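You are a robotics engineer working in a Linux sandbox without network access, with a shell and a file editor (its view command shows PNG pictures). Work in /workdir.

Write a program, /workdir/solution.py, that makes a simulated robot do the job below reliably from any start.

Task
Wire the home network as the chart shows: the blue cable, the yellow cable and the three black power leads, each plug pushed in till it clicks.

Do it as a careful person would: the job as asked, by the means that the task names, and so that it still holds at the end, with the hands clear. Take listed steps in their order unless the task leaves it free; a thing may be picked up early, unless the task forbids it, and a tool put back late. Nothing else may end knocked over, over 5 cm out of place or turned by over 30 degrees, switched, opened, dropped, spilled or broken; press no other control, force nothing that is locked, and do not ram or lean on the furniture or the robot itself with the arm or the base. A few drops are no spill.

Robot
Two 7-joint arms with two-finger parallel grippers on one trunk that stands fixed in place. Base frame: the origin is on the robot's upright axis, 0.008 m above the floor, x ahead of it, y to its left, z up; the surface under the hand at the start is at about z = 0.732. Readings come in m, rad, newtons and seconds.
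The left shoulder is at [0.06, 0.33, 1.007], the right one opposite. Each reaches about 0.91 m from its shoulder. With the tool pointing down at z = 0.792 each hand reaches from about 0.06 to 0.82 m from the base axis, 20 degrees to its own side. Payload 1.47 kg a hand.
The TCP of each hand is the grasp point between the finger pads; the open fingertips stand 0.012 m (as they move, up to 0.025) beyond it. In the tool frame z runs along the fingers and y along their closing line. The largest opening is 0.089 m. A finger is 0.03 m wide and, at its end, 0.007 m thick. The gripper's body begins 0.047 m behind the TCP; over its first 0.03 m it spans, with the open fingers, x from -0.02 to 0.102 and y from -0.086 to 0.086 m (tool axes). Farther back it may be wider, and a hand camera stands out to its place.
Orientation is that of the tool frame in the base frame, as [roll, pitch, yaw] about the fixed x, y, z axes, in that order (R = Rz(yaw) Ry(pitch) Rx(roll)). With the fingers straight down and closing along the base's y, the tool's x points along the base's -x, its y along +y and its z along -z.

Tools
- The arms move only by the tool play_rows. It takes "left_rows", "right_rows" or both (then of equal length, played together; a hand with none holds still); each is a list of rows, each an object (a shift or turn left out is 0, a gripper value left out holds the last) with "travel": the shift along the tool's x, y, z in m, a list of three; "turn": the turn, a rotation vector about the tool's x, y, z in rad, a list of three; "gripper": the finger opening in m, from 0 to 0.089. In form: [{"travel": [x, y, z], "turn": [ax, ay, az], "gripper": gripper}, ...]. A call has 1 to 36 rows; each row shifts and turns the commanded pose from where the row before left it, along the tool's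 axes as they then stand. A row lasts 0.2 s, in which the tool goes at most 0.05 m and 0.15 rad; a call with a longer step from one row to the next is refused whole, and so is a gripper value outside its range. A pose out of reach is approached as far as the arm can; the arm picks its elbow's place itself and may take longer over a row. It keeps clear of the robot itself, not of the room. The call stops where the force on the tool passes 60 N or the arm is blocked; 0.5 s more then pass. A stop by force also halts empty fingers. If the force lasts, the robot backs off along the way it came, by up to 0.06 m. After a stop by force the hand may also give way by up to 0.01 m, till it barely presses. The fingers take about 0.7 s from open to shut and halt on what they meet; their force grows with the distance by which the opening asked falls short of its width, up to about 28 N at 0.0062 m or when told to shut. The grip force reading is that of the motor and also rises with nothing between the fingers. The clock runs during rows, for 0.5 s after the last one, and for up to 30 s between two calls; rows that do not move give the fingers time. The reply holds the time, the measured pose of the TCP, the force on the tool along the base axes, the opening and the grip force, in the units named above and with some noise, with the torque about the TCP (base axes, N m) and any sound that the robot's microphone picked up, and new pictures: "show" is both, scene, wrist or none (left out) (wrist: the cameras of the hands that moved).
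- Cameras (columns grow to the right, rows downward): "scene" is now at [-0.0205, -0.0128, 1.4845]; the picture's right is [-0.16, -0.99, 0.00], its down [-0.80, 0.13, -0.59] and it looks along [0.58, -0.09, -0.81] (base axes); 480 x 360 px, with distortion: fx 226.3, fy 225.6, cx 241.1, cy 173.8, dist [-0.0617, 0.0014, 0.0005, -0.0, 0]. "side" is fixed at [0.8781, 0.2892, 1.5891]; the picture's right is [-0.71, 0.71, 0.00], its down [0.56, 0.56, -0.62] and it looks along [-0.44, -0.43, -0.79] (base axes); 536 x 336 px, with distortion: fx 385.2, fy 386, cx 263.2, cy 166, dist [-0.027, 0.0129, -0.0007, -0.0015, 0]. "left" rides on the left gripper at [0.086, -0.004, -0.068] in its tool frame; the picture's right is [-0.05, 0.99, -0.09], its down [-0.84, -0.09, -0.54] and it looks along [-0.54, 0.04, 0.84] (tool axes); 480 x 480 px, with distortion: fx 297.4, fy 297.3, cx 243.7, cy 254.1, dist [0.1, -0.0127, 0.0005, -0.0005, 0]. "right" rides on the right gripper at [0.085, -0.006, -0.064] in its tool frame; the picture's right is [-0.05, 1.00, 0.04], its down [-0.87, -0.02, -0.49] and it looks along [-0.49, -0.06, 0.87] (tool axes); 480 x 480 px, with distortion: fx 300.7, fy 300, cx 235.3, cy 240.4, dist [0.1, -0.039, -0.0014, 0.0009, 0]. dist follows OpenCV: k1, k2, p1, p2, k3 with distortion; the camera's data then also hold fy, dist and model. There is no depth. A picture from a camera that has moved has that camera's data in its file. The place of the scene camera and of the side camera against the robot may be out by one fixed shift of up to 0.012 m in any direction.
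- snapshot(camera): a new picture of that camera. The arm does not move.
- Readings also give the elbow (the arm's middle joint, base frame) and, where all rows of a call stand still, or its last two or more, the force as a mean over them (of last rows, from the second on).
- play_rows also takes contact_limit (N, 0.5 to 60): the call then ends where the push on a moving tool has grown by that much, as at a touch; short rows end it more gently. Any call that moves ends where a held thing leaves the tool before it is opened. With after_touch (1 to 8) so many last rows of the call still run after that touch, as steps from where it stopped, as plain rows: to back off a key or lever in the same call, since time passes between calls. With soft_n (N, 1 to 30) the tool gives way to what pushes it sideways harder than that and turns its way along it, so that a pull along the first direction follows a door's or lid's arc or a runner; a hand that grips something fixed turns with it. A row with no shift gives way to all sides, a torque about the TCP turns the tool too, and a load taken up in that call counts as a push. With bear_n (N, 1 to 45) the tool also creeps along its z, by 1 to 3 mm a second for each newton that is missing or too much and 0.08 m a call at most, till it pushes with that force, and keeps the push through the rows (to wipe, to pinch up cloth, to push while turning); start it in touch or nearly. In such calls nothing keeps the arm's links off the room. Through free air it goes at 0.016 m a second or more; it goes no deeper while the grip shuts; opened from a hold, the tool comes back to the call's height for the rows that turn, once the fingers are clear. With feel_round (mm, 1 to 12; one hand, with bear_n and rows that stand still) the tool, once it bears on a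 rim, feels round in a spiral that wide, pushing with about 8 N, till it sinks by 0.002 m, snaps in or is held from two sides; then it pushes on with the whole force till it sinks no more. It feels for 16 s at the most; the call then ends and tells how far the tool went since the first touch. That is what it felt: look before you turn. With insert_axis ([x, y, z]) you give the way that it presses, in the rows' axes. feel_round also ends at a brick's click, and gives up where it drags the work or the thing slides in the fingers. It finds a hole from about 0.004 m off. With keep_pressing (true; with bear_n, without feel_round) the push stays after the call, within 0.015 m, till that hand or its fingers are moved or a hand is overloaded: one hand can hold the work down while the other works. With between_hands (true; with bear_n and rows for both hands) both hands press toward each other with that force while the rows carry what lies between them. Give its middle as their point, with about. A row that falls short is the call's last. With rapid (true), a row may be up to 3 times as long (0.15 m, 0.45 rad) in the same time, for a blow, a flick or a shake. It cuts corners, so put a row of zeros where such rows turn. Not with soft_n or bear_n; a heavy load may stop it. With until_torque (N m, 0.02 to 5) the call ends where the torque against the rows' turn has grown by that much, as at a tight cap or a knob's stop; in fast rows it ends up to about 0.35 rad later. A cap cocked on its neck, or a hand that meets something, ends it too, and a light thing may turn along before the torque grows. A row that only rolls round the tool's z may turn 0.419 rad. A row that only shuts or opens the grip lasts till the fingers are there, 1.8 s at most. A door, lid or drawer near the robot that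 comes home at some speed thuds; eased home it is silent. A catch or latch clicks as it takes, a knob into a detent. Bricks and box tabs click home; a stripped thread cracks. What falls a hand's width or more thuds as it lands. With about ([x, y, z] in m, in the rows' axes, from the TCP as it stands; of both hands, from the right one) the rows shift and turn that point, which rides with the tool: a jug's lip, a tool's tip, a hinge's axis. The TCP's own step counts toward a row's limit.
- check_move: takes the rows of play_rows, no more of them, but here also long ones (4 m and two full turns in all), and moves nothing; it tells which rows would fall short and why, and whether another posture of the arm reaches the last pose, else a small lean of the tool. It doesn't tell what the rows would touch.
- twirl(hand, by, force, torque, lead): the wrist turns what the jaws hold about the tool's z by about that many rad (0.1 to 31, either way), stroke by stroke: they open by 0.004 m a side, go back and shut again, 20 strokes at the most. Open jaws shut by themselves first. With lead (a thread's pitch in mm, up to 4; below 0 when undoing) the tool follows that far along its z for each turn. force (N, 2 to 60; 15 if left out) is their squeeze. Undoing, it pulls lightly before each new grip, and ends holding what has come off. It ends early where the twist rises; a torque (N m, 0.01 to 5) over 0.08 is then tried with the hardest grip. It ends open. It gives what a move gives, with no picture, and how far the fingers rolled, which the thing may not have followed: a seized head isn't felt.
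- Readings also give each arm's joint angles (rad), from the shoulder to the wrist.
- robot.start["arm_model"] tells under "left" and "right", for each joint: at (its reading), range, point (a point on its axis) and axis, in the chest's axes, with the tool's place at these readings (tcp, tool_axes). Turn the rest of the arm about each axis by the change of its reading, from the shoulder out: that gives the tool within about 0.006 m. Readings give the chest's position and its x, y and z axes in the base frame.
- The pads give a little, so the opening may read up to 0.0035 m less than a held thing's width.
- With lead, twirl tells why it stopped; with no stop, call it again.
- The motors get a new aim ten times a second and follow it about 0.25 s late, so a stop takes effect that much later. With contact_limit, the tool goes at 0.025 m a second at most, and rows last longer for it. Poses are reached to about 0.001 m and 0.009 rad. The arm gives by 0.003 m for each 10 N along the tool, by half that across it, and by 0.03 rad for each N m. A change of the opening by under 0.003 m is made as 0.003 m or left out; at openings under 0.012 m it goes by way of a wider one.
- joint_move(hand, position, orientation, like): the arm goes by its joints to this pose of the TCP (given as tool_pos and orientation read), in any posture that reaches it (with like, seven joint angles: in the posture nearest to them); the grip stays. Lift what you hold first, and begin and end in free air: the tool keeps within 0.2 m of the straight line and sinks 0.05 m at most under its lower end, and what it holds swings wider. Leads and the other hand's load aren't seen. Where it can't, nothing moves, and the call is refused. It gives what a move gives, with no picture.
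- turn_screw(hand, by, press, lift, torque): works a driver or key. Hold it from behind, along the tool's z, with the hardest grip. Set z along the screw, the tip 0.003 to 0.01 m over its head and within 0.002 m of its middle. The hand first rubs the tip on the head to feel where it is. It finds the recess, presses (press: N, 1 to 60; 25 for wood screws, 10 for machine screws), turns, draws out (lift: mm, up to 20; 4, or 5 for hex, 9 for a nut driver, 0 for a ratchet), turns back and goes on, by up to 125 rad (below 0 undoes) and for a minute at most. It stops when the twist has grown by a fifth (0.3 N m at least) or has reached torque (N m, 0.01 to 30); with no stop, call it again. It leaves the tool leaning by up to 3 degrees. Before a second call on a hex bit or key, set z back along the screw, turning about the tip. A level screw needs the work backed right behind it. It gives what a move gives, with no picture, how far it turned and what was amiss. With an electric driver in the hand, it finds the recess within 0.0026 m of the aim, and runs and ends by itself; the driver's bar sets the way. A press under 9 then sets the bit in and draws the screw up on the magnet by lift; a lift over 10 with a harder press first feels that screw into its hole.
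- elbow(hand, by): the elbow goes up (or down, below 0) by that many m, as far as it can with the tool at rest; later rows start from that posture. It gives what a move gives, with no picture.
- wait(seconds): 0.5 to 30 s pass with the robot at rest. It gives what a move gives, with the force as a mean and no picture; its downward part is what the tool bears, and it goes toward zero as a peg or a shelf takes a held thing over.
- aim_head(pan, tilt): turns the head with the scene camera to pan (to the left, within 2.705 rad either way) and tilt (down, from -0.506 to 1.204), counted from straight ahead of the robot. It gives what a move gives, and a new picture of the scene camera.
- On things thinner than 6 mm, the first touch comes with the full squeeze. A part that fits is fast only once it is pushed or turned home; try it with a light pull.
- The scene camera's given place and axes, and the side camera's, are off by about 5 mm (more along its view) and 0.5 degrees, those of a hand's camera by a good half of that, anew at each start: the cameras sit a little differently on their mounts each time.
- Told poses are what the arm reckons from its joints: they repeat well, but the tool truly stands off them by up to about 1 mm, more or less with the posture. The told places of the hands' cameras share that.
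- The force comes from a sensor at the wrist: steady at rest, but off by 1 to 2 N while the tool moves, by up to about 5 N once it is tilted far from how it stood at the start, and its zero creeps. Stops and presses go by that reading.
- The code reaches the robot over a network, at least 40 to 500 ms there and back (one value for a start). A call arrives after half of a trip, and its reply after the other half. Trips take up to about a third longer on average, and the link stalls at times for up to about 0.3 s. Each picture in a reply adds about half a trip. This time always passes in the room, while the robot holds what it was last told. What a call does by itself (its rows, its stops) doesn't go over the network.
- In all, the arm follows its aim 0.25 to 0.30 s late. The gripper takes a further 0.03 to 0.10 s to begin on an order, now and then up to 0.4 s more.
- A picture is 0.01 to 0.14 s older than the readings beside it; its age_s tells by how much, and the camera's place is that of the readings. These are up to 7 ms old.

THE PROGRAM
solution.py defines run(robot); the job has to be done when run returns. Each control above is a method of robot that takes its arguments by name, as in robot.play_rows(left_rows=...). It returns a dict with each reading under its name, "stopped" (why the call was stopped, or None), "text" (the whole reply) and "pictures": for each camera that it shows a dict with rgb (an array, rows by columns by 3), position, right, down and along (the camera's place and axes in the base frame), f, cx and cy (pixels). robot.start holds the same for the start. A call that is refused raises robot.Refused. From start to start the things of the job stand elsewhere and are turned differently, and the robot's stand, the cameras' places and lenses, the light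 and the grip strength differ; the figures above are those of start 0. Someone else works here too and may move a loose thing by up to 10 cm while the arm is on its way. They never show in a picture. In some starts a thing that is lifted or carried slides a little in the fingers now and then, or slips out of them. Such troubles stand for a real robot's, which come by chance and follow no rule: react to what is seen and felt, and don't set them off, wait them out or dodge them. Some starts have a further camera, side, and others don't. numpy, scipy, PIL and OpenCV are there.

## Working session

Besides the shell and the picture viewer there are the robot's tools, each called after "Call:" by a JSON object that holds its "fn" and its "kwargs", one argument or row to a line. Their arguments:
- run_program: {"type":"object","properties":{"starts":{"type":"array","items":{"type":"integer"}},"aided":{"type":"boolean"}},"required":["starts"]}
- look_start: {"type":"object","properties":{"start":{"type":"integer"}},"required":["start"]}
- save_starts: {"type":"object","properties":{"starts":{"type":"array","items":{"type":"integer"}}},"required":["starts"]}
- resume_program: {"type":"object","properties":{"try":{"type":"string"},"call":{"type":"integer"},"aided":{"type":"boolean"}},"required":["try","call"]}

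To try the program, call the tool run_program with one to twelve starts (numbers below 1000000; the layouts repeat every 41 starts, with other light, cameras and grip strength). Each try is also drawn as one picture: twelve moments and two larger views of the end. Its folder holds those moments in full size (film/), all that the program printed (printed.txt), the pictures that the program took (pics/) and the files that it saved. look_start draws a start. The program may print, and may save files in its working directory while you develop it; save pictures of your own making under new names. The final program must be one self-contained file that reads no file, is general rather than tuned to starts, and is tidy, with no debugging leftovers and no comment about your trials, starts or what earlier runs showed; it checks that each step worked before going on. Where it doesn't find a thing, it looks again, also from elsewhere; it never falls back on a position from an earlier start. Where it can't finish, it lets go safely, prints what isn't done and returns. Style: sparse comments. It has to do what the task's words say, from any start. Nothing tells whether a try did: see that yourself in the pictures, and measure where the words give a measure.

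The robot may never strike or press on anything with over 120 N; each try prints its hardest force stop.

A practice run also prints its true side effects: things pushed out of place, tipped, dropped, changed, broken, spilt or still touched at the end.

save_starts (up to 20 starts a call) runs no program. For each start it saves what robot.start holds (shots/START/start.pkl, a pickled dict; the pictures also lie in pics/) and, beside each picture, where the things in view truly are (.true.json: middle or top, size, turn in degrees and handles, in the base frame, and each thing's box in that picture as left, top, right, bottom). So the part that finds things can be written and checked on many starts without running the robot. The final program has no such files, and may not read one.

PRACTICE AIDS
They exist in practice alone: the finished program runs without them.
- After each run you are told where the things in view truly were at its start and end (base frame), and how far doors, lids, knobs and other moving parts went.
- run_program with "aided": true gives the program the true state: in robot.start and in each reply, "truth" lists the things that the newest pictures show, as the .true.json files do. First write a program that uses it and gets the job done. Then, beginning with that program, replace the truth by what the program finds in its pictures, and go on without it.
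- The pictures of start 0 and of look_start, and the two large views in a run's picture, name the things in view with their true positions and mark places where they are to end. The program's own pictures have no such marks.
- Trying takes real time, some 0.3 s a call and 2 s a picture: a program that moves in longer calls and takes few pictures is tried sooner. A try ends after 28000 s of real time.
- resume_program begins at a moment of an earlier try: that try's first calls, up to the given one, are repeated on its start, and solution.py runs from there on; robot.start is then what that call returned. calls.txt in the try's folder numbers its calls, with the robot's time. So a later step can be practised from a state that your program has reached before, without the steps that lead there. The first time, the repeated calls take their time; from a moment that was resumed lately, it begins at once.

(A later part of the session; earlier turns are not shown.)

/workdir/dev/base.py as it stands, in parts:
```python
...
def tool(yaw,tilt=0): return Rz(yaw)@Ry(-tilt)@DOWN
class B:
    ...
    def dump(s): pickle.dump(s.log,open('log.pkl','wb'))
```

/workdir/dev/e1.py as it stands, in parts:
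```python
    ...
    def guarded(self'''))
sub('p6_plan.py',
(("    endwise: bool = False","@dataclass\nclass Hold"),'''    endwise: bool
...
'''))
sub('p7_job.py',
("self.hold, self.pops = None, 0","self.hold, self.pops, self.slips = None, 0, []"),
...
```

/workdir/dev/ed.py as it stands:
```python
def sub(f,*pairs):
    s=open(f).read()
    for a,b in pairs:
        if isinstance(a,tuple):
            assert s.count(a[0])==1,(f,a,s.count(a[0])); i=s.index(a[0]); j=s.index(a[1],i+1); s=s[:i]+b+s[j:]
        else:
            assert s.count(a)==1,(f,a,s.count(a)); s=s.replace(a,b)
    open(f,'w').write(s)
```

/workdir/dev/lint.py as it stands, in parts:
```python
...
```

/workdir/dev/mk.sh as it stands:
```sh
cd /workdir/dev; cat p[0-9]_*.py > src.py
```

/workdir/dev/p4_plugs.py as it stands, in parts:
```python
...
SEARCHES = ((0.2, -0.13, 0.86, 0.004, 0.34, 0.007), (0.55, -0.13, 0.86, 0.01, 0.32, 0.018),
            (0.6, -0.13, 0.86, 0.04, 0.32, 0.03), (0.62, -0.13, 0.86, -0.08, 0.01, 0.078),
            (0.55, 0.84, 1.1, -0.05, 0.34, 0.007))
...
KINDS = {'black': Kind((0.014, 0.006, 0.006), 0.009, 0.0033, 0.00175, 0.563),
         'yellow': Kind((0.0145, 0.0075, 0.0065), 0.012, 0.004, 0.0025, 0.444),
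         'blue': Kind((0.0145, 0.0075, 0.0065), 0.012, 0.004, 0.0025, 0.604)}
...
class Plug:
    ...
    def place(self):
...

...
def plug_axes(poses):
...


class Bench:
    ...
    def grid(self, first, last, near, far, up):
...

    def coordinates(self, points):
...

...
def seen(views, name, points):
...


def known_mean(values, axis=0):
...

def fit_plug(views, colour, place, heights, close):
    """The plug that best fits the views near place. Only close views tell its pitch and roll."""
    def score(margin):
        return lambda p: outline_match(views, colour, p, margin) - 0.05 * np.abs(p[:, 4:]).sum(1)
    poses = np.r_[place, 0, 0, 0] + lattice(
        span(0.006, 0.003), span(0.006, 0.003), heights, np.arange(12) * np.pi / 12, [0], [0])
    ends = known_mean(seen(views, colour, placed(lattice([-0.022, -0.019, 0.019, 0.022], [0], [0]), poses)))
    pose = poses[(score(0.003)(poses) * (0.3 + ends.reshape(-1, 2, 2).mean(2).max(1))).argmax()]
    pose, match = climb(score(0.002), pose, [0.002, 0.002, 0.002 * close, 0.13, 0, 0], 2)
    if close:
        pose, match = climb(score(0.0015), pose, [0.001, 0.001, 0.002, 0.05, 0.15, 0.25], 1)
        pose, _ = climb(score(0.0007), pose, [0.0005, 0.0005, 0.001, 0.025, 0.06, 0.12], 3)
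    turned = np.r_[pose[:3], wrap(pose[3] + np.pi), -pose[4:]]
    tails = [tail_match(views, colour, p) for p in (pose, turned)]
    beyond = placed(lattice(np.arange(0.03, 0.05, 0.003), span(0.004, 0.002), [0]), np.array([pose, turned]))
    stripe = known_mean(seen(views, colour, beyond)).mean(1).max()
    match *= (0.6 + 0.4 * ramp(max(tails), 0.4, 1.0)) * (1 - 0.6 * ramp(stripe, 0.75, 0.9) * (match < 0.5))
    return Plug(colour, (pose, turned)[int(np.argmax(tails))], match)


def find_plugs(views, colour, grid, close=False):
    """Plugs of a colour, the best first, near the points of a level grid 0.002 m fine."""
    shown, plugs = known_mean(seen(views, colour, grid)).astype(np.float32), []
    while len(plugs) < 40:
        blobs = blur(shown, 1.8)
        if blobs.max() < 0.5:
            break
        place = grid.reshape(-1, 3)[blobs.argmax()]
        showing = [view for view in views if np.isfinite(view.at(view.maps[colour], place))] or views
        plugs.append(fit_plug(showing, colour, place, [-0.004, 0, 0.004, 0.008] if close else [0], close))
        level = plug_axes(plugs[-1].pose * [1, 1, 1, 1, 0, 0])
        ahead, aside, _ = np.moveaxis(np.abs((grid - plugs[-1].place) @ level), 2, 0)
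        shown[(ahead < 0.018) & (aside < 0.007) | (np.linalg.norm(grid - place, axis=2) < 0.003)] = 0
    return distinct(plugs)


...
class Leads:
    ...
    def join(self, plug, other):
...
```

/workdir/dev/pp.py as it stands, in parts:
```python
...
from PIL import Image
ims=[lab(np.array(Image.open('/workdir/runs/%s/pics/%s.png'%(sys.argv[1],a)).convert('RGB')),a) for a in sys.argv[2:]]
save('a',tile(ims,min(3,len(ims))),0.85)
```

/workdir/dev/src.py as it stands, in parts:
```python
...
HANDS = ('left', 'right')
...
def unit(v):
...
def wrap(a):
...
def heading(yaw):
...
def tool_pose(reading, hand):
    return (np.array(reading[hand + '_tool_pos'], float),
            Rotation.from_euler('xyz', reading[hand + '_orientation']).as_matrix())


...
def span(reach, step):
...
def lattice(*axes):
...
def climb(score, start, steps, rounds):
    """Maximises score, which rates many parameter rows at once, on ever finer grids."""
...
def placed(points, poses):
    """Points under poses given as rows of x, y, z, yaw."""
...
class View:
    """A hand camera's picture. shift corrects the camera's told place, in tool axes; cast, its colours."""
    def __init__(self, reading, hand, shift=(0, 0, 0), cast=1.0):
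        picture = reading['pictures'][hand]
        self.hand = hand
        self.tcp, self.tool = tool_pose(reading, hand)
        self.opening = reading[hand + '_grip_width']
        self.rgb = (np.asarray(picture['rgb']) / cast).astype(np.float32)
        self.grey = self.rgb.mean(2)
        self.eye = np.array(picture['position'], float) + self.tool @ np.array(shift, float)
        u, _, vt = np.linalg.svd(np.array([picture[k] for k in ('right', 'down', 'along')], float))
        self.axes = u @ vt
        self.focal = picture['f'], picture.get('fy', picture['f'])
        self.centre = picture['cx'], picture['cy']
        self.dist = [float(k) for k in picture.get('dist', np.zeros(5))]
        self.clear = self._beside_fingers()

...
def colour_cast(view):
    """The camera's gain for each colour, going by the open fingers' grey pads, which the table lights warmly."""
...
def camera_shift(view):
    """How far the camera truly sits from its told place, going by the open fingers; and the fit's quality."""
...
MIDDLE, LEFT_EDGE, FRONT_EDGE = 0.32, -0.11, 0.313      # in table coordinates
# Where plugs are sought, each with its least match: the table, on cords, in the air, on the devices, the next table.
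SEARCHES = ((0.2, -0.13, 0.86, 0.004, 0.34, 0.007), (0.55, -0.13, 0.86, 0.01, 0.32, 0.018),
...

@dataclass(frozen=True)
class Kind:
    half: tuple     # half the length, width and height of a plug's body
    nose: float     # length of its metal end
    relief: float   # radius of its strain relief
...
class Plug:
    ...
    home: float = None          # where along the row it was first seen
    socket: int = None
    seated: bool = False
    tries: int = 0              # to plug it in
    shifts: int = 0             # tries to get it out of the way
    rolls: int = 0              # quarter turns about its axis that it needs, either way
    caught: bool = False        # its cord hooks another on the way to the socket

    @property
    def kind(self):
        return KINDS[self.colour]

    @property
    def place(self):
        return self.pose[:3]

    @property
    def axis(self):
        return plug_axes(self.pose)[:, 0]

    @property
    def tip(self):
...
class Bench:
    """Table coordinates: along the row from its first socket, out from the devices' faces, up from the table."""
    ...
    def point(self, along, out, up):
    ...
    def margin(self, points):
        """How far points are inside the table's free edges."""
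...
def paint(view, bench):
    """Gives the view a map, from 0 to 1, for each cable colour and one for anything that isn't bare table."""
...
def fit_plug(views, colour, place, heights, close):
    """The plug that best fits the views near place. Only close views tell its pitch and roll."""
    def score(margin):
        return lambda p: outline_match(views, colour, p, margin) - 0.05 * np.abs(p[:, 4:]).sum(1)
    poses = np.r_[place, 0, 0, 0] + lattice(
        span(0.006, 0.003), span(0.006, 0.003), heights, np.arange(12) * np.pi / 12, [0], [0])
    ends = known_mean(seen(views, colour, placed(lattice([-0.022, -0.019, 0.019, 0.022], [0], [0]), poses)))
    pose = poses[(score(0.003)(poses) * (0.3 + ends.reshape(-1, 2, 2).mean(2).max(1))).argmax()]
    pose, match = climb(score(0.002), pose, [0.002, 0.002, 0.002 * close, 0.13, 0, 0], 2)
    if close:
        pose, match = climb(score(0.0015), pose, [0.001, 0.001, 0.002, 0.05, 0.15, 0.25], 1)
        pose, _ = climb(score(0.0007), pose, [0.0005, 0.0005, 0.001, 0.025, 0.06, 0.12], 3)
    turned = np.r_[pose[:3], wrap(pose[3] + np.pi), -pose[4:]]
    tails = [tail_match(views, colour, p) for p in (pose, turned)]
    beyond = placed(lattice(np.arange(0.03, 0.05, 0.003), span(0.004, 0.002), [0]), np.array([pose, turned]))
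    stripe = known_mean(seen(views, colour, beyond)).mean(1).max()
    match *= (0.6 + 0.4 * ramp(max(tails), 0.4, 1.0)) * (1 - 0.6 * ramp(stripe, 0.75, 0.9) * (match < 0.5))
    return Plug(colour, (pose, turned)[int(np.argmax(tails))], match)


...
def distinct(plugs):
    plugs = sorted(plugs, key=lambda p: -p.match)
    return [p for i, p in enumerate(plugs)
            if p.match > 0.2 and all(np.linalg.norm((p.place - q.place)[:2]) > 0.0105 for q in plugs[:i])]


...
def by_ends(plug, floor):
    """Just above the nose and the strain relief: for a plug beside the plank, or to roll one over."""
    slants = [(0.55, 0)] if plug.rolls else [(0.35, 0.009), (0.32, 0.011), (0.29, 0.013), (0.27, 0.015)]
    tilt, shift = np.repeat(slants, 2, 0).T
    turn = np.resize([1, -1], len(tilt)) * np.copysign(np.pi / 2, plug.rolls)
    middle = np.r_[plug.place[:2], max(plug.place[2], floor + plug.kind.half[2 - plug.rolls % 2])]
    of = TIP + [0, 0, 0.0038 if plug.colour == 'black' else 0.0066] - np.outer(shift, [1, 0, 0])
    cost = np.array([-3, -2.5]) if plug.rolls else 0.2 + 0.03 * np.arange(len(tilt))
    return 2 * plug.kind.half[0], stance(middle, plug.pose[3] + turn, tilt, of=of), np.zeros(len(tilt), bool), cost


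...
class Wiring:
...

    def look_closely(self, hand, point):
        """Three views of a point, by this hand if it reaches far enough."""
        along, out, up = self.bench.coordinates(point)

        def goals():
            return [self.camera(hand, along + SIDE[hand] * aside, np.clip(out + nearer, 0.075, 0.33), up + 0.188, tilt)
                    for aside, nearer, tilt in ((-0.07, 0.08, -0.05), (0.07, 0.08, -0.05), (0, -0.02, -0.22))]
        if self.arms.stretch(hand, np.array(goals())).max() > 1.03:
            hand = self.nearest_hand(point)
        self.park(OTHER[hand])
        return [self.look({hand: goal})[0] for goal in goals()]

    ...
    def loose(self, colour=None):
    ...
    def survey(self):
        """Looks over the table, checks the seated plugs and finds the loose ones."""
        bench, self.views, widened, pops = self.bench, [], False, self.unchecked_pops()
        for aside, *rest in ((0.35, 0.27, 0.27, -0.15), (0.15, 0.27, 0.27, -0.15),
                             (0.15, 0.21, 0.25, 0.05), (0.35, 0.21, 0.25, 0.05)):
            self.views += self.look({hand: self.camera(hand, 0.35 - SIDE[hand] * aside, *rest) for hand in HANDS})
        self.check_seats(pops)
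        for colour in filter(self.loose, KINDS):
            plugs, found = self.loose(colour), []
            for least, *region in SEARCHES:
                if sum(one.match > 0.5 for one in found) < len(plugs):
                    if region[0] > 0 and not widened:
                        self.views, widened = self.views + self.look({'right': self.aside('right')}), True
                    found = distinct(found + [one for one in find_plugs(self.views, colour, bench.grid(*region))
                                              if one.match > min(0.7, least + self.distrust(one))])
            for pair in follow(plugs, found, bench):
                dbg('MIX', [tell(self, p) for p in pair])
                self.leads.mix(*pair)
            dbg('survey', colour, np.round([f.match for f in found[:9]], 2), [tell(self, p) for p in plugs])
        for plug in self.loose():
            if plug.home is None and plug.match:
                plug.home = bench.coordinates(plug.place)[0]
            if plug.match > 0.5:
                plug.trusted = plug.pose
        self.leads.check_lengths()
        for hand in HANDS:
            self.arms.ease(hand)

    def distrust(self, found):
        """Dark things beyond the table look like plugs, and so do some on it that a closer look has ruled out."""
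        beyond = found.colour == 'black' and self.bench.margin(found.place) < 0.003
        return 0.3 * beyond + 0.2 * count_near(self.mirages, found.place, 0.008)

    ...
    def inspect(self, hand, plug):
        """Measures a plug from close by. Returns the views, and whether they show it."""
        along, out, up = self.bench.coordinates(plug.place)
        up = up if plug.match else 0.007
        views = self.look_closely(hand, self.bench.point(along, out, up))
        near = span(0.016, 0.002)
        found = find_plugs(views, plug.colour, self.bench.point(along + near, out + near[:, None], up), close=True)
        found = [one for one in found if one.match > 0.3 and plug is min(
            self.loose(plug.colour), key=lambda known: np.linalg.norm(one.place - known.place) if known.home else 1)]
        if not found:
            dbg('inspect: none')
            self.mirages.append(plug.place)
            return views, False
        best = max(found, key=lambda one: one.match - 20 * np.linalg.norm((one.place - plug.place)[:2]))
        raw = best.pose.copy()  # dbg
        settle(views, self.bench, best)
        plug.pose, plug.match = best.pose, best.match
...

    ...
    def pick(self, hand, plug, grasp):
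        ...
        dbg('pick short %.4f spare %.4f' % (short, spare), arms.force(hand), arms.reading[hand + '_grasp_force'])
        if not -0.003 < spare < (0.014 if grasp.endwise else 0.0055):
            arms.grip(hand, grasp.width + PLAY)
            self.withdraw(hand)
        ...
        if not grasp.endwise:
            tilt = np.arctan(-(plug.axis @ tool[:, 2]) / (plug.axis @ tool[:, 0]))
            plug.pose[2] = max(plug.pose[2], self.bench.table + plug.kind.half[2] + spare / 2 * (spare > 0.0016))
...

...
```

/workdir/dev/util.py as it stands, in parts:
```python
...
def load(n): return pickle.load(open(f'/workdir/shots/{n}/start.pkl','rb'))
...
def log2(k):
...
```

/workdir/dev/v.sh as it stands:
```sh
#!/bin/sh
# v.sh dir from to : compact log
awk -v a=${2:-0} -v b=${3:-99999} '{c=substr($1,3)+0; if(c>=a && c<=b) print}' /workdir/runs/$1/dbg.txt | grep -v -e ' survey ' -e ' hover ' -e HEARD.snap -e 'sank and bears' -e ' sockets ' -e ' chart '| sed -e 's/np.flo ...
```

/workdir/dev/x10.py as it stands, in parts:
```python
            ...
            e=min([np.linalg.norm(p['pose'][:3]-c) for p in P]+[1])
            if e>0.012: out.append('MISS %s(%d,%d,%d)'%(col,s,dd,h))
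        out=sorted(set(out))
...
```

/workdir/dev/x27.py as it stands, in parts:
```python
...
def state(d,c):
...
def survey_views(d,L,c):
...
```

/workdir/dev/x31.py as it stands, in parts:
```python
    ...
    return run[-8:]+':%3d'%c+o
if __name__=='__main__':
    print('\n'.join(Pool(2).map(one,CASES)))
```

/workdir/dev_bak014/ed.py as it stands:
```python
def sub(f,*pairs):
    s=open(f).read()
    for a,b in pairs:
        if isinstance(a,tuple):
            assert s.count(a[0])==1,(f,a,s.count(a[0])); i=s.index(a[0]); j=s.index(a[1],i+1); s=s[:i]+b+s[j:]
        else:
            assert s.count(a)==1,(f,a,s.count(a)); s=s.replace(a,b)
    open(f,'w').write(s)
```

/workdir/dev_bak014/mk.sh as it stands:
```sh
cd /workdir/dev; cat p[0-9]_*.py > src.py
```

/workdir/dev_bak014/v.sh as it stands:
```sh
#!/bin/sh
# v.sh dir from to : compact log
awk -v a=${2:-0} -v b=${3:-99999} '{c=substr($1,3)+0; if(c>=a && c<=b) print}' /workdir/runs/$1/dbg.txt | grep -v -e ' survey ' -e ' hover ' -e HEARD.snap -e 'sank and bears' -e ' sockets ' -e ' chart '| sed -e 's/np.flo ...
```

View /workdir/v/a.png

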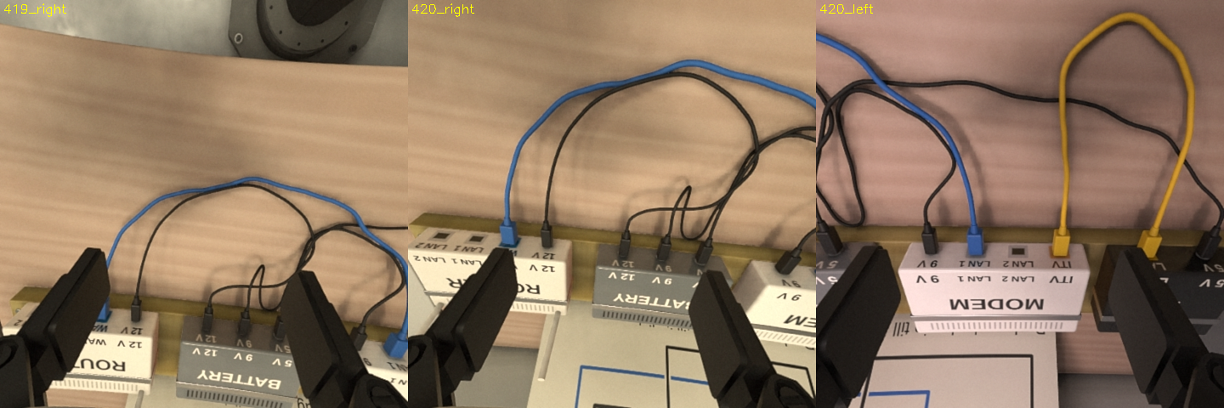

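```bash
cd /workdir/dev; mkdir -p bak027; cp p*_*.py bak027/; cat > /tmp/e.py <<'EOF'
from ed import sub
sub('p4_plugs.py',
('''def fit_plug(views, colour, place, heights, close):
    """The plug that best fits the views near place. Only close views tell its pitch and roll."""
''','''def fit_plug(views, colour, place, close, steep=False):
    """The plug that best fits the views near place. Only close views tell its roll, or a slight pitch."""
'''),
('''    poses = np.r_[place, 0, 0, 0] + lattice(
        span(0.006, 0.003), span(0.006, 0.003), heights, np.arange(12) * np.pi / 12, [0], [0])
    ends = known_mean(seen(views, colour, placed(lattice([-0.022, -0.019, 0.019, 0.022], [0], [0]), poses)))
    pose = poses[(score(0.003)(poses) * (0.3 + ends.reshape(-1, 2, 2).mean(2).max(1))).argmax()]
    pose, match = climb(score(0.002), pose, [0.002, 0.002, 0.002 * close, 0.13, 0, 0], 2)
''','''    poses = np.r_[place, 0, 0, 0] + lattice(
        span(0.006, 0.003), span(0.006, 0.003), [-0.004, 0, 0.004, 0.008] if close else [0],
        np.arange(0, 12, 1 + steep) * np.pi / 12, [-1.1, -0.6, 0.6, 1.1] if steep else [0], [0])
    ends = poses[:, :3] + np.multiply.outer([[-0.022, -0.019], [0.019, 0.022]], plug_axes(poses)[:, :, 0])
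    pose = poses[(score(0.003)(poses) * (0.3 + known_mean(seen(views, colour, ends)).mean(1).max(0))).argmax()]
    pose, match = climb(score(0.002), pose, [0.002, 0.002, 0.002 * (close or steep), 0.13, 0.15 * steep, 0], 2)
'''),
('''    beyond = placed(lattice(np.arange(0.03, 0.05, 0.003), span(0.004, 0.002), [0]), np.array([pose, turned]))
''','''    beyond = placed(lattice(np.arange(0.03, 0.05, 0.003), span(0.004, 0.002), [0]), np.array([pose, turned]))
'''),
('def find_plugs(views, colour, grid, close=False):','def find_plugs(views, colour, grid, close=False, steep=False):'),
('''        plugs.append(fit_plug(showing, colour, place, [-0.004, 0, 0.004, 0.008] if close else [0], close))
''','''        fits = [fit_plug(showing, colour, place, close)]
        if steep and fits[0].match < 0.6:
            fits.append(fit_plug(showing, colour, place, close, steep))
        plugs.append(max(fits, key=lambda one: one.match))
'''))
EOF
PYTHONPATH=. python3 /tmp/e.py; sh mk.sh; cat > x40.py <<'EOF'
import sys,time; from x27 import *
from multiprocessing import Pool
def show(b,F,T):
    o=[]
    for f in F:
        t=min(T,key=lambda t:np.linalg.norm(t['centre']-f.place)); e=np.linalg.norm(t['centre']-f.place)*1000
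        if e<9 and abs(t['tilt']-90)<10 and abs(f.pose[4])<0.3: continue
        if f.match>0.35 or e<9: o.append('(%d,%d,%d y%d p%d m%.2f %s)'%(*b.coordinates(f.place)*1000,np.degrees(wrap(f.pose[3]-b.yaw)),np.degrees(f.pose[4]),f.match,'TRUE e%.0f t%d'%(e,90-t['tilt']) if e<9 else ''))
    return ' '.join(o)
def one(a):
    run,c=a; d='/workdir/runs/'+run; L=log2(d); b,V=survey_views(d,L,c)
    last=max(i for i in range(c+1) if 'survey' in L[i][0] and L[i][2]['pictures'])
    T=[t for i in range(last-5,last+1) for t in L[i][2].get('truth') or [] if 'plug' in t['name']]
    o='%s %d truth %s'%(run,c,{(*(b.coordinates(np.array(t['centre']))*1000).astype(int).tolist(),int(90-t['tilt'])) for t in T if abs(t['tilt']-90)>15})
    for col in KINDS:
        t0=time.time(); F=find_plugs(V,col,b.grid(*SEARCHES[1][1:]),steep=True)
        o+='\n   %s %.1fs %s'%(col,time.time()-t0,show(b,F,T))
    return o
if __name__=='__main__':
    C=[(a.split(':')[0].replace('_','_start'),int(a.split(':')[1])) for a in sys.argv[1:]]
    print('\n'.join(Pool(2).map(one,C)))
EOF
python3 x40.py 026_47:88 026_88:109 026_88:128 026_88:200 025_88:83 024_57:86 026_72:263 026_48:344 026_77:300 026_69:300
```

```text
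026_start47 88 truth {(341, 15, 14, 37)}
   black 1.8s (343,14,13 y35 p-42 m0.88 TRUE e3 t37) (-1,62,16 y-167 p54 m0.86 ) (20,121,11 y-167 p63 m0.78 ) (572,156,6 y-13 p-71 m0.74 TRUE e6 t0) (792,262,19 y117 p71 m0.72 ) (237,317,17 y-62 p71 m0.64 ) (53,182,12 y-148 p67 m0.63 TRUE e8 t0) (792,130,19 y-62 p-58 m0.49 ) (296,121,14 y-54 p-63 m0.45 ) (791,175,20 y121 p67 m0.43 ) (792,149,19 y-65 p-63 m0.42 ) (792,101,20 y87 p71 m0.42 ) (207,321,12 y-163 p-84 m0.42 ) (793,82,18 y87 p71 m0.42 ) (794,45,16 y87 p71 m0.38 ) (790,238,19 y-99 p-71 m0.38 ) (789,71,19 y-32 p-58 m0.37 ) (793,199,16 y117 p71 m0.37 ) (794,15,18 y-88 p-67 m0.36 )
   yellow 0.2s (445,272,11 y-51 p34 m0.55 TRUE e5 t0)
   blue 0.1s (-24,252,9 y91 p-17 m0.87 TRUE e6 t0) (574,235,18 y-88 p0 m0.64 )
026_start88 109 truth {(383, 62, 14, 29)}
   black 1.2s (237,319,16 y-178 p-80 m0.82 ) (-13,57,4 y87 p-17 m0.77 TRUE e2 t0) (569,149,6 y-13 p-71 m0.70 TRUE e5 t0) (381,61,13 y27 p-38 m0.68 TRUE e3 t29) (795,287,18 y61 p71 m0.55 ) (271,126,16 y166 p58 m0.52 ) (482,316,18 y-178 p-80 m0.47 ) (434,149,22 y23 p-75 m0.41 ) (291,128,6 y132 p63 m0.40 ) (250,103,20 y158 p63 m0.40 )
   yellow 0.2s (448,271,18 y-51 p0 m0.84 ) (214,315,10 y39 p68 m0.35 )
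   blue 0.3s (-24,253,18 y91 p0 m0.93 ) (575,232,7 y-88 p21 m0.92 TRUE e4 t0) (465,242,9 y50 p-71 m0.47 )
026_start88 128 truth {(383, 62, 14, 29)}
   black 1.8s (-9,60,8 y-159 p51 m0.84 TRUE e4 t0) (236,317,26 y-40 p80 m0.80 ) (570,150,8 y-13 p-71 m0.70 TRUE e6 t0) (794,261,17 y117 p71 m0.69 ) (381,61,13 y27 p-38 m0.67 TRUE e3 t29) (794,272,18 y65 p71 m0.66 ) (270,125,15 y166 p58 m0.54 ) (246,318,18 y-73 p37 m0.50 ) (794,181,15 y113 p67 m0.48 ) (794,138,16 y113 p63 m0.47 ) (793,243,14 y-92 p-71 m0.42 ) (293,129,7 y132 p63 m0.40 ) (793,191,21 y-62 p-63 m0.40 ) (433,148,19 y20 p-75 m0.40 ) (797,101,14 y87 p71 m0.38 ) (797,154,16 y83 p71 m0.37 ) (794,204,18 y117 p71 m0.37 ) (256,111,19 y155 p54 m0.36 ) (795,233,15 y72 p67 m0.35 )
   yellow 0.3s (450,272,18 y-51 p0 m0.86 )
   blue 0.3s (575,232,7 y-88 p21 m0.93 TRUE e4 t0) (-25,254,18 y91 p0 m0.92 ) (464,243,14 y50 p-71 m0.42 ) (424,242,11 y-122 p63 m0.36 )
026_start88 200 truth {(353, 68, 13, 29)}
   black 1.0s (-13,58,5 y87 p-17 m0.77 TRUE e1 t0) (570,149,6 y-9 p-71 m0.76 TRUE e4 t0) (559,147,5 y170 p71 m0.74 TRUE e7 t0) (357,68,10 y173 p58 m0.66 TRUE e5 t29) (795,289,18 y-122 p-71 m0.48 ) (258,105,17 y158 p63 m0.39 ) (316,138,17 y129 p58 m0.39 )
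   yellow 0.5s (429,289,18 y-84 p0 m0.82 ) (7,210,18 y53 p0 m0.63 ) (277,308,12 y53 p71 m0.56 ) (292,301,24 y65 p58 m0.47 ) (252,309,21 y42 p63 m0.45 )
   blue 0.3s (575,232,7 y-88 p21 m0.93 TRUE e4 t0) (-25,254,18 y91 p0 m0.92 ) (461,242,10 y50 p-71 m0.42 )
025_start88 83 truth {(409, 30, 12, 29)}
   black 1.4s (235,319,20 y-36 p80 m0.81 ) (16,120,8 y-167 p63 m0.79 TRUE e5 t0) (-13,55,3 y76 p-25 m0.78 TRUE e3 t0) (409,24,6 y155 p42 m0.67 TRUE e9 t29) (795,287,18 y61 p71 m0.53 ) (251,130,9 y170 p63 m0.43 )
   yellow 0.2s (448,272,18 y-51 p0 m0.85 )
   blue 0.3s (575,233,8 y-88 p21 m0.92 TRUE e4 t0) (-25,253,18 y91 p0 m0.92 ) (466,244,24 y50 p-71 m0.54 ) (452,244,27 y-129 p67 m0.42 )
024_start57 86 truth {(427, 37, 13, 31), (451, 40, 14, 35), (426, 41, 16, 42)}
   black 1.3s (590,163,1 y25 p-71 m0.77 TRUE e5 t0) (430,41,18 y-161 p0 m0.76 TRUE e5 t42) (797,268,18 y63 p71 m0.71 ) (46,271,18 y96 p0 m0.61 ) (97,134,2 y-173 p58 m0.57 TRUE e7 t0) (109,128,6 y-172 p58 m0.55 TRUE e8 t0) (798,139,17 y-64 p-58 m0.47 ) (795,103,20 y115 p58 m0.47 ) (796,181,17 y115 p67 m0.43 ) (798,151,16 y-64 p-63 m0.43 ) (251,87,19 y130 p63 m0.41 ) (798,194,18 y-60 p-63 m0.41 ) (797,206,18 y-116 p-71 m0.40 ) (801,229,16 y-86 p-67 m0.38 ) (800,294,17 y-90 p-67 m0.38 ) (796,73,17 y100 p63 m0.36 ) (795,2,18 y89 p67 m0.36 ) (424,30,18 y36 p0 m0.34 TRUE e9 t31)
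   yellow 0.2s (458,210,18 y-83 p0 m0.74 )
   blue 0.5s (-38,216,18 y70 p0 m0.66 ) (384,225,16 y-109 p71 m0.55 )
026_start72 263 truth set()
   black 1.2s (546,164,10 y-9 p-71 m0.82 TRUE e7 t0) (795,269,18 y61 p71 m0.72 ) (272,118,22 y136 p63 m0.64 ) (795,136,17 y-62 p-58 m0.48 ) (798,86,8 y102 p63 m0.45 ) (40,313,20 y39 p75 m0.44 ) (418,318,17 y110 p-58 m0.43 ) (795,179,17 y117 p67 m0.42 ) (458,317,20 y-107 p-45 m0.42 ) (793,207,18 y98 p67 m0.40 ) (793,64,18 y99 p63 m0.38 ) (225,312,22 y43 p75 m0.37 ) (793,230,19 y-99 p-71 m0.37 ) (438,317,17 y117 p-71 m0.37 ) (798,299,17 y-95 p-67 m0.35 )
   yellow 0.9s 
   blue 0.3s (136,281,8 y125 p21 m0.90 TRUE e3 t0) (689,228,9 y95 p67 m0.56 ) (231,226,21 y-24 p-71 m0.46 )
026_start48 344 truth set()
   black 0.9s (792,263,20 y116 p71 m0.72 ) (796,252,16 y71 p71 m0.49 ) (207,159,15 y139 p80 m0.49 ) (794,127,18 y-59 p-58 m0.47 ) (795,149,16 y-66 p-63 m0.44 ) (796,86,13 y113 p58 m0.43 ) (794,181,18 y-55 p-63 m0.42 ) (796,106,12 y-74 p-63 m0.41 ) (795,74,19 y86 p71 m0.39 ) (793,220,20 y60 p71 m0.39 ) (794,162,17 y-66 p-63 m0.38 ) (794,201,16 y120 p71 m0.37 ) (792,27,17 y90 p67 m0.37 ) (797,61,16 y-89 p-67 m0.37 ) (796,39,18 y86 p71 m0.36 )
   yellow 0.5s 
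   blue 0.1s (211,147,18 y53 p0 m0.74 )
026_start77 300 truth set()
   black 1.1s (619,89,8 y-26 p-63 m0.84 TRUE e3 t0) (793,263,20 y119 p71 m0.72 ) (792,103,20 y119 p58 m0.44 ) (793,136,17 y119 p63 m0.43 ) (297,143,19 y138 p58 m0.41 ) (795,180,13 y116 p67 m0.41 ) (422,69,18 y-161 p67 m0.40 ) (794,204,20 y-63 p-63 m0.40 ) (411,110,13 y-123 p58 m0.38 ) (224,317,22 y-52 p75 m0.37 ) (199,317,20 y-71 p54 m0.36 )
   yellow 0.4s 
   blue 0.4s (118,261,12 y104 p-28 m0.82 TRUE e8 t0)
026_start69 300 truth set()
   black 1.6s (683,68,9 y136 p54 m0.81 TRUE e4 t0) (672,61,7 y155 p58 m0.76 ) (795,266,17 y121 p71 m0.71 ) (470,0,18 y-178 p0 m0.64 ) (35,315,18 y-2 p80 m0.58 ) (289,14,33 y-92 p-63 m0.47 ) (793,240,17 y-92 p-71 m0.46 ) (795,127,18 y-69 p-63 m0.44 ) (794,186,19 y-58 p-63 m0.42 ) (794,99,18 y-77 p-63 m0.42 ) (791,81,19 y99 p63 m0.39 ) (797,140,13 y76 p71 m0.37 ) (791,66,19 y99 p63 m0.37 ) (792,48,16 y99 p63 m0.37 ) (798,169,11 y76 p71 m0.36 )
   yellow 0.3s 
   blue 0.2s (103,254,6 y125 p21 m0.92 TRUE e4 t0)
```

```bash
cd /workdir/dev; cat ../runs/027_start334/pics/654_left.json; echo; cat ../runs/027_start334/pics/000_left.json; ls ../runs/027_start334; sh v.sh 026_start88 84 132 | grep -E "survey black|inspect|SHIFT|FETCH" | cut -c1-330
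```

```text
{"position": [0.3513, 0.1583, 0.9983], "right": [-0.0602, 0.9972, 0.0449], "down": [0.8136, 0.023, 0.581], "along": [0.5784, 0.0715, -0.8127], "f": 281.7, "cx": 238.6, "cy": 245.0, "fy": 281.8, "dist": [0.0716, -0.0356, 0.0002, 0.0002, 0], "model": "radial", "age_s": 0.043}
{"position": [0.3276, 0.2002, 1.11], "right": [-0.0151, 0.9989, 0.0452], "down": [0.8401, -0.0118, 0.5422], "along": [0.5422, 0.0462, -0.839], "f": 281.7, "cx": 238.6, "cy": 245.0, "fy": 281.8, "dist": [0.0716, -0.0356, 0.0002, 0.0002, 0], "model": "radial", "age_s": 0.033}calls.txt
film
film.png
pics
printed.txt
solution.py
[c87 t202] inspect a4(10,120,6,93 m0.85 e 0.5 -0.5 0.7 0 t90) raw 3.5 [ 0.06 -0.12]
[c109 t264] FETCH left a0(60,182,7,106 m0.75) socket 8 tries 1 
[c113 t272] inspect a0(60,181,6,105 m0.74 e 0.4 -0.2 0.7 -1 t90) raw 4.2 [0.03 0. ]
[c128 t302] SHIFT left a5(238,318,7,87 m0.52 ERR -127.2 184.4 1.7 -20 t90) socket 9 tries 0 
[c132 t311] inspect: none
```

Call:
{"fn": "save_starts", "kwargs": {
  "starts": [334]
}}

```text
shots/334: start.pkl, pics/000_scene.true.json, pics/000_right.true.json, pics/000_left.true.json, pics/000_side.true.json
```

```bash
cd /workdir/dev; cat > fp.py <<'EOF'
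# views from the pictures of a run without a log
import sys,json,glob,pickle; from util import *; from src import *
from PIL import Image
class Run:
    def __init__(s,run,k,first,last,z):
        s.d='/workdir/runs/%s/pics/'%run; st=pickle.load(open('/workdir/shots/%d/start.pkl'%k,'rb')); s.mount={}
        for h in HANDS:
            p,R=tool_pose(st,h); c=st['pictures'][h]; A=np.array([c[k] for k in ('right','down','along')])
            s.mount[h]=((np.array(c['position'])-p)@R, A@R)
        s.names=sorted(f[len(s.d):-4] for f in glob.glob(s.d+'*.png') if f.endswith(('left.png','right.png')))
        s.shift={};s.cast={}
        for h in HANDS:
            V=[View(s.reading(n),h) for n in s.names if n.endswith(h)][:8]
            s.shift[h]=np.median([camera_shift(v)[0]@v.tool for v in V],0); s.cast[h]=np.median([colour_cast(v) for v in V],0)
        a=unit(np.subtract(last,first)); yaw=np.arctan2(a[1],a[0])+np.pi/2
        s.b=Bench(np.r_[np.r_[first,z]+0.014*heading(yaw),yaw],z-0.0445)
    def reading(s,n):
        h=n.split('_')[1]; c=json.load(open(s.d+n+'.json')); c['rgb']=np.array(Image.open(s.d+n+'.png').convert('RGB'))
        A=np.array([c[k] for k in ('right','down','along')]); R=A.T@s.mount[h][1]
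        return {'pictures':{h:c},h+'_tool_pos':c['position']-R@s.mount[h][0],h+'_orientation':Rotation.from_matrix(R).as_euler('xyz'),h+'_grip_width':0.0889}
    def views(s,a,b):
        return [paint(View(s.reading(n),n[4:],s.shift[n[4:]],s.cast[n[4:]]),s.b) for n in s.names if a<=int(n[:3])<=b]
if __name__=='__main__':
    r=Run('027_start334',334,[0.538,0.366],[0.564,-0.25],0.792); pickle.dump(vars(r),open('r334.pk','wb'))
    print(r.shift, r.b.coordinates(np.array([0.532,0.041,0.765])))
    o=[]
    for n in r.names:
        if sum(m[:3]==n[:3] for m in r.names)==1:
            c=json.load(open(r.d+n+'.json')); s,d,u=r.b.coordinates(np.array(c['position']))*1000
            if u<230 and d<150 and 200<s<500: o.append('%s(%d,%d,%d)'%(n[:5],s,d,u))
    print(' '.join(o))
    V=r.views(651,656)
    for steep,reg in ((False,SEARCHES[0][1:]),(False,SEARCHES[1][1:]),(True,(-0.09,0.76,0.004,0.29,0.016))):
        print([(*(r.b.coordinates(f.place)*1000).astype(int).tolist(),int(np.degrees(wrap(f.pose[3]-r.b.yaw))),int(np.degrees(f.pose[4])),round(f.match,2)) for f in find_plugs(V,'black',r.b.grid(*reg),steep=steep)])
EOF
python3 fp.py | sed 's/np.float64//g'
```

```text
{'left': array([ 0.00058431, -0.00112159, -0.00104225]), 'right': array([ 0.00256816,  0.00295282, -0.00029946])} [0.32445787 0.03369999 0.0175    ]
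094_r(433,119,129) 115_r(490,149,196) 122_r(457,82,130) 351_r(411,123,196) 376_r(322,71,196)
[(413, -4, 7, 170, 0, (0.3)), (399, 197, 7, 76, 0, (0.25))]
[(396, 201, 18, 98, 0, (0.27)), (472, 1, 18, -178, 0, (0.25)), (790, 269, 18, 173, 0, (0.25))]
[(324, 35, 18, 46, -42, (0.7)), (471, 4, 25, 5, -41, (0.56)), (448, 74, 17, 20, -50, (0.48)), (402, 198, 14, -99, 25, (0.41)), (417, 2, 19, 87, -67, (0.29)), (282, 142, 14, 128, 67, (0.29))]
```

```bash
cd /workdir/dev; cat > /tmp/e.py <<'EOF'
from ed import sub
sub('p4_plugs.py',("0.002 * (close or steep), 0.13","0.002 * close, 0.13"))
EOF
PYTHONPATH=. python3 /tmp/e.py; sh mk.sh; sed -i 's/b.grid(\*SEARCHES\[1\]\[1:\])/b.grid(-0.09,0.76,0.01,0.29,0.015)/; s/if f.match>0.35 or e<9/if f.match>0.42 or e<9/; s/for col in KINDS:/for col in ["black"]:/' x40.py
python3 x40.py 026_47:88 026_88:109 026_88:128 026_88:200 026_88:260 025_88:83 024_57:86 026_72:263 026_48:344 026_77:300 026_69:300 026_65:400 026_71:350 026_60:330
cat > x41.py <<'EOF'
import sys,time; from x27 import *; from x40 import show
from multiprocessing import Pool
def one(a):
    run,c=a; d='/workdir/runs/'+run; L=log2(d); S=state(d,c); b=Bench(S[1],S[2])
    idx=[i for i in range(c+1) if 'look_closely' in L[i][0] and L[i][2]['pictures']][-3:]
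    V=[paint(View(L[i][2],h,S[5][h],S[6][h]),b) for i in idx for h in L[i][2]['pictures']]
    T=[t for i in idx for t in L[i][2].get('truth') or [] if 'plug' in t['name']]
    s,dd,_=b.coordinates(V[2].eye); t0=time.time()
    F=find_plugs(V,'black',b.grid(s-0.05,s+0.05,max(0.006,dd-0.07),dd+0.06,0.015),close=True,steep=True)
    return '%s %d %.1fs %s'%(run,c,time.time()-t0,show(b,F,T))
if __name__=='__main__':
    C=[(a.split(':')[0].replace('_','_start'),int(a.split(':')[1])) for a in sys.argv[1:]]
    print('\n'.join(Pool(2).map(one,C)))
EOF
echo; python3 x41.py 026_47:92 026_88:293 025_88:87 025_88:297 025_88:320 024_57:90 026_72:267 026_72:286 026_72:239 026_48:348
```

```text
026_start47 88 truth {(341, 15, 14, 37)}
   black 0.7s (343,16,15 y31 p-47 m0.87 TRUE e3 t37) (-1,61,15 y-167 p54 m0.86 ) (19,123,15 y-167 p63 m0.75 ) (566,157,15 y-118 p42 m0.58 ) (54,183,15 y-133 p63 m0.57 ) (290,119,15 y155 p54 m0.49 )
026_start88 109 truth {(383, 62, 14, 29)}
   black 0.8s (-15,67,15 y57 p-38 m0.66 ) (569,151,15 y162 p75 m0.64 ) (383,64,15 y-178 p34 m0.58 TRUE e1 t29) (270,125,15 y166 p58 m0.50 ) (61,185,15 y128 p38 m0.45 )
026_start88 128 truth {(383, 62, 14, 29)}
   black 1.0s (-7,64,15 y-163 p51 m0.78 ) (570,151,15 y162 p75 m0.63 ) (382,64,15 y-174 p38 m0.54 TRUE e1 t29) (270,125,15 y166 p58 m0.54 ) (63,183,15 y128 p51 m0.46 )
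026_start88 200 truth {(353, 68, 13, 29)}
   black 0.7s (568,152,15 y170 p71 m0.69 ) (358,71,15 y177 p63 m0.67 TRUE e6 t29) (-13,66,15 y61 p-38 m0.66 )
026_start88 260 truth {(342, 69, 12, 26)}
   black 0.1s (563,153,15 y-92 p0 m0.77 )
025_start88 83 truth {(409, 30, 12, 29)}
   black 0.9s (-7,64,15 y-163 p50 m0.78 ) (20,123,15 y-167 p63 m0.74 ) (407,30,15 y170 p50 m0.57 TRUE e4 t29) (563,162,15 y-122 p42 m0.54 )
024_start57 86 truth {(427, 37, 13, 31), (451, 40, 14, 35), (426, 41, 16, 42)}
   black 0.5s (429,39,15 y-161 p0 m0.77 TRUE e4 t31) (44,271,15 y100 p0 m0.63 ) (592,168,15 y-165 p71 m0.63 ) (55,83,15 y145 p34 m0.53 ) (95,138,15 y-143 p80 m0.48 )
026_start72 263 truth set()
   black 0.3s (544,165,15 y174 p71 m0.77 ) (274,115,15 y136 p63 m0.61 ) (286,120,15 y-103 p-25 m0.46 TRUE e7 t7)
026_start48 344 truth set()
   black 0.1s 
026_start77 300 truth set()
   black 0.4s (618,93,15 y146 p58 m0.73 )
026_start69 300 truth set()
   black 0.9s (679,70,15 y140 p54 m0.74 ) (469,-3,15 y-178 p0 m0.64 )
026_start65 400 truth set()
   black 0.1s (295,-5,15 y-72 p-71 m0.66 )
026_start71 350 truth set()
   black 0.1s 
026_start60 330 truth set()
   black 0.3s (418,-7,15 y68 p-71 m0.64 ) (578,-2,15 y-59 p-71 m0.58 ) (471,0,15 y4 p-38 m0.57 ) (302,169,15 y128 p63 m0.45 )

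026_start47 92 1.3s (342,14,11 y40 p-41 m0.75 TRUE e3 t37) (299,112,15 y-45 p71 m0.46 )
026_start88 293 0.9s (341,66,11 y55 p-25 m0.85 TRUE e1 t21)
025_start88 87 0.8s (408,29,12 y-67 p-39 m0.77 TRUE e1 t29)
025_start88 297 1.4s (412,128,24 y113 p-28 m0.52 )
025_start88 320 1.3s 
024_start57 90 0.1s (428,35,11 y-161 p-31 m0.70 TRUE e3 t31)
026_start72 267 1.1s (278,108,9 y46 p-11 m0.49 )
026_start72 286 0.4s (393,122,7 y-100 p-18 m0.78 TRUE e3 t16)
026_start72 239 0.3s 
026_start48 348 0.3s 
```

```bash
cd /workdir/dev; cat > /tmp/e.py <<'EOF'
from ed import sub
sub('p4_plugs.py',
(("# Where plugs are sought","\n\n\n@dataclass(frozen=True)"),
'''# Where plugs are sought: the least match, the region with its height, and whether they may stand on end there.
SEARCHES = ((0.2, (-0.13, 0.86, 0.004, 0.34, 0.007), False),    # on the table
            (0.55, (-0.13, 0.86, 0.01, 0.32, 0.018), False),    # on cords
            (0.6, (-0.13, 0.86, 0.04, 0.32, 0.03), False),      # in the air
            (0.62, (-0.13, 0.86, -0.08, 0.01, 0.078), False),   # on the devices
            (0.55, (0.84, 1.1, -0.05, 0.34, 0.007), False),     # on the next table
            (0.28, (-0.09, 0.76, 0.012, 0.29, 0.015), True))    # propped up by their cords'''),
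('''    return Plug(colour, (pose, turned)[int(np.argmax(tails))], match)''','''    return Plug(colour, (pose, turned)[int(np.argmax(tails))], match - 0.22 * steep)'''),
('''    plugs = sorted(plugs, key=lambda p: -p.match)
    return [p for i, p in enumerate(plugs)
            if p.match > 0.2 and all(np.linalg.norm((p.place - q.place)[:2]) > 0.0105 for q in plugs[:i])]
''','''    plugs = sorted((p for p in plugs if p.match > 0.2), key=lambda p: -p.match)
    return [p for i, p in enumerate(plugs)
            if all(np.linalg.norm((p.place - q.place)[:2]) > 0.0105 * (1 + (p.steep or q.steep)) for q in plugs[:i])]
'''),
('''    @property
    def tip(self):''','''    @property
    def steep(self):
        return abs(self.pose[4]) > 0.4

    @property
    def tip(self):'''))
sub('p6_plan.py',
('''    middle = np.r_[plug.place[:2], max(plug.place[2], floor + plug.kind.half[2 - plug.rolls % 2])]
''','''    pressed_flat = plug.place[2] - plug.steep * plug.kind.half[0] * abs(plug.axis[2])
    middle = np.r_[plug.place[:2], max(pressed_flat, floor + plug.kind.half[2 - plug.rolls % 2])]
'''))
sub('p7_job.py',
("for least, *region in SEARCHES:","for least, region, steep in SEARCHES:"),
('''                    found = distinct(found + [one for one in find_plugs(self.views, colour, bench.grid(*region))
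                                              if one.match > min(0.7, least + self.distrust(one))])
''','''                    more = find_plugs(self.views, colour, bench.grid(*region), steep=steep)
                    found = distinct(found + [one for one in more if one.match > min(0.7, least + self.distrust(one))])
'''),
("            if plug.match > 0.5:\n                plug.trusted","            if plug.match and plug.match > 0.5 + self.distrust(plug):\n                plug.trusted"),
('''        """Dark things beyond the table look like plugs, and so do some on it that a closer look has ruled out."""
        beyond = found.colour == 'black' and self.bench.margin(found.place) < 0.003
        return 0.3 * beyond + ''','''        """Dark things beyond the free table look like plugs, and so do some on it that a closer look has ruled out."""
        _, out, up = self.bench.coordinates(found.place)
        beyond = self.bench.margin(found.place) < 0.003 or out < 0.002 and up < 0.02
        return 0.3 * (beyond and found.colour == 'black') + '''),
('''        found = find_plugs(views, plug.colour, self.bench.point(along + near, out + near[:, None], up), close=True)
        found = [one for one in found if one.match > 0.3 and plug is min(
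            self.loose(plug.colour), key=lambda known: np.linalg.norm(one.place - known.place) if known.home else 1)]
''','''        grid = self.bench.point(along + near, out + near[:, None], up)
        alike = [other for other in self.plugs if other.colour == plug.colour and other.pose is not None]
        found = [one for one in find_plugs(views, plug.colour, grid, close=True, steep=True)
                 if one.match > 0.3 and plug is min(alike, key=lambda known: np.linalg.norm(one.place - known.place))]
'''),
('''        if not -0.003 < spare < (0.014 if grasp.endwise else 0.0055):
''','''        least, most = (-0.018 if plug.steep else -0.003, 0.014) if grasp.endwise else (-0.003, 0.0055)
        if not least < spare < most:
'''),
("tilt = np.arctan(-(plug.axis @ tool[:, 2]) / (plug.axis @ tool[:, 0]))","tilt = np.clip(np.arctan(-(plug.axis @ tool[:, 2]) / (plug.axis @ tool[:, 0])), -0.55, 0.6)"))
EOF
cat ed.py; PYTHONPATH=. python3 /tmp/e.py; sh build.sh; sed -n 3,20p p4_plugs.py; python3 lint.py src.py | grep -v -E 'unused [a-z_]* in|dbg|tell|truly'; sed -i 's/SEARCHES\[0\]\[1:\]/SEARCHES[0][1]/; s/SEARCHES\[1\]\[1:\]/SEARCHES[1][1]/' x*.py fp.py sv.py
```

```text
def sub(f,*pairs):
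    s=open(f).read()
    for a,b in pairs:
        if isinstance(a,tuple):
            assert s.count(a[0])==1,(f,a,s.count(a[0])); i=s.index(a[0]); j=s.index(a[1],i+1); s=s[:i]+b+s[j:]
        else:
            assert s.count(a)==1,(f,a,s.count(a)); s=s.replace(a,b)
    open(f,'w').write(s)
# ---------------------------------------------------------------- the table and the cables

MIDDLE, LEFT_EDGE, FRONT_EDGE = 0.32, -0.11, 0.313      # in table coordinates
# Where plugs are sought: the least match, the region with its height, and whether they may stand on end there.
SEARCHES = ((0.2, (-0.13, 0.86, 0.004, 0.34, 0.007), False),    # on the table
            (0.55, (-0.13, 0.86, 0.01, 0.32, 0.018), False),    # on cords
            (0.6, (-0.13, 0.86, 0.04, 0.32, 0.03), False),      # in the air
            (0.62, (-0.13, 0.86, -0.08, 0.01, 0.078), False),   # on the devices
            (0.55, (0.84, 1.1, -0.05, 0.34, 0.007), False),     # on the next table
            (0.28, (-0.09, 0.76, 0.012, 0.29, 0.015), True))    # propped up by their cords


@dataclass(frozen=True)
class Kind:
    half: tuple     # half the length, width and height of a plug's body
    nose: float     # length of its metal end
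    relief: float   # radius of its strain relief
    cord: float     # radius of the cord
unused globals {'run'}
unused methods []
long []
```

```bash
cd /workdir/dev; python3 fp.py | tail -1 | sed 's/np.float64//g'; python3 x41.py 026_47:92 025_88:297; python3 x31.py 2>&1 | tail -25
```

```text
[(324, 33, 16, 31, -47, (0.5)), (470, -9, 16, 177, 0, (0.39)), (405, 199, 16, 83, 0, (0.33)), (448, 73, 16, 20, -50, (0.23))]
026_start47 92 1.3s (342,14,11 y40 p-41 m0.53 TRUE e3 t37)
025_start88 297 1.1s 
start121: 74 | 5 71/29 | 2 88/ 0 | 2 90/34
start121:148 | 4 73/40 | 2 70/ 0 | 2 90/35
start121:126 | 5 62/28 | 2 72/ 0 | 2 89/30
start121:450 | 0 99/33 | 0 99/ 0 | 0 99/ 0
start121: 92 | 6 71/21 | 2 47/ 0 | 2 89/ 0
start120:218 | 2 76/25 | 1 76/31 | 2 87/27
start120: 28 | 6 76/27 | 2 80/ 0 | 2 80/30
start112: 28 | 6 72/21 | 2 59/ 0 | 2 76/ 0
start129: 28 | 6 74/23 | 2 93/20 | 2 89/33
start117:178 | 3 70/39 | 1 66/ 0 | 2 87/ 0
start117:261 | 2 88/41 | 1 65/21 | 2 86/36
start117:412 | 0 99/32 | 0 99/ 0 | 1 73/ 0
start130: 28 | 6 69/31 | 2 85/23 | 2 95/ 0
start130:303 | 0 99/25 | 0 99/ 0 | 1 67/23
start101: 28 | 6 82/31 | 2 84/ 0 | 2 89/ 0
start101:200 | 2 81/36 | 0 99/28 | 2 89/25
_start83: 28 | 6 51/44 | 2 86/34 | 1 88/ 0
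start108:243 | 2 80/33 | 0 99/ 0 | 2 80/ 0
start120:375 | 1 86/24 | 0 99/20 | 1 86/ 0
start112:116 | 4 72/21 | 2 56/ 0 | 2 78/ 0
```

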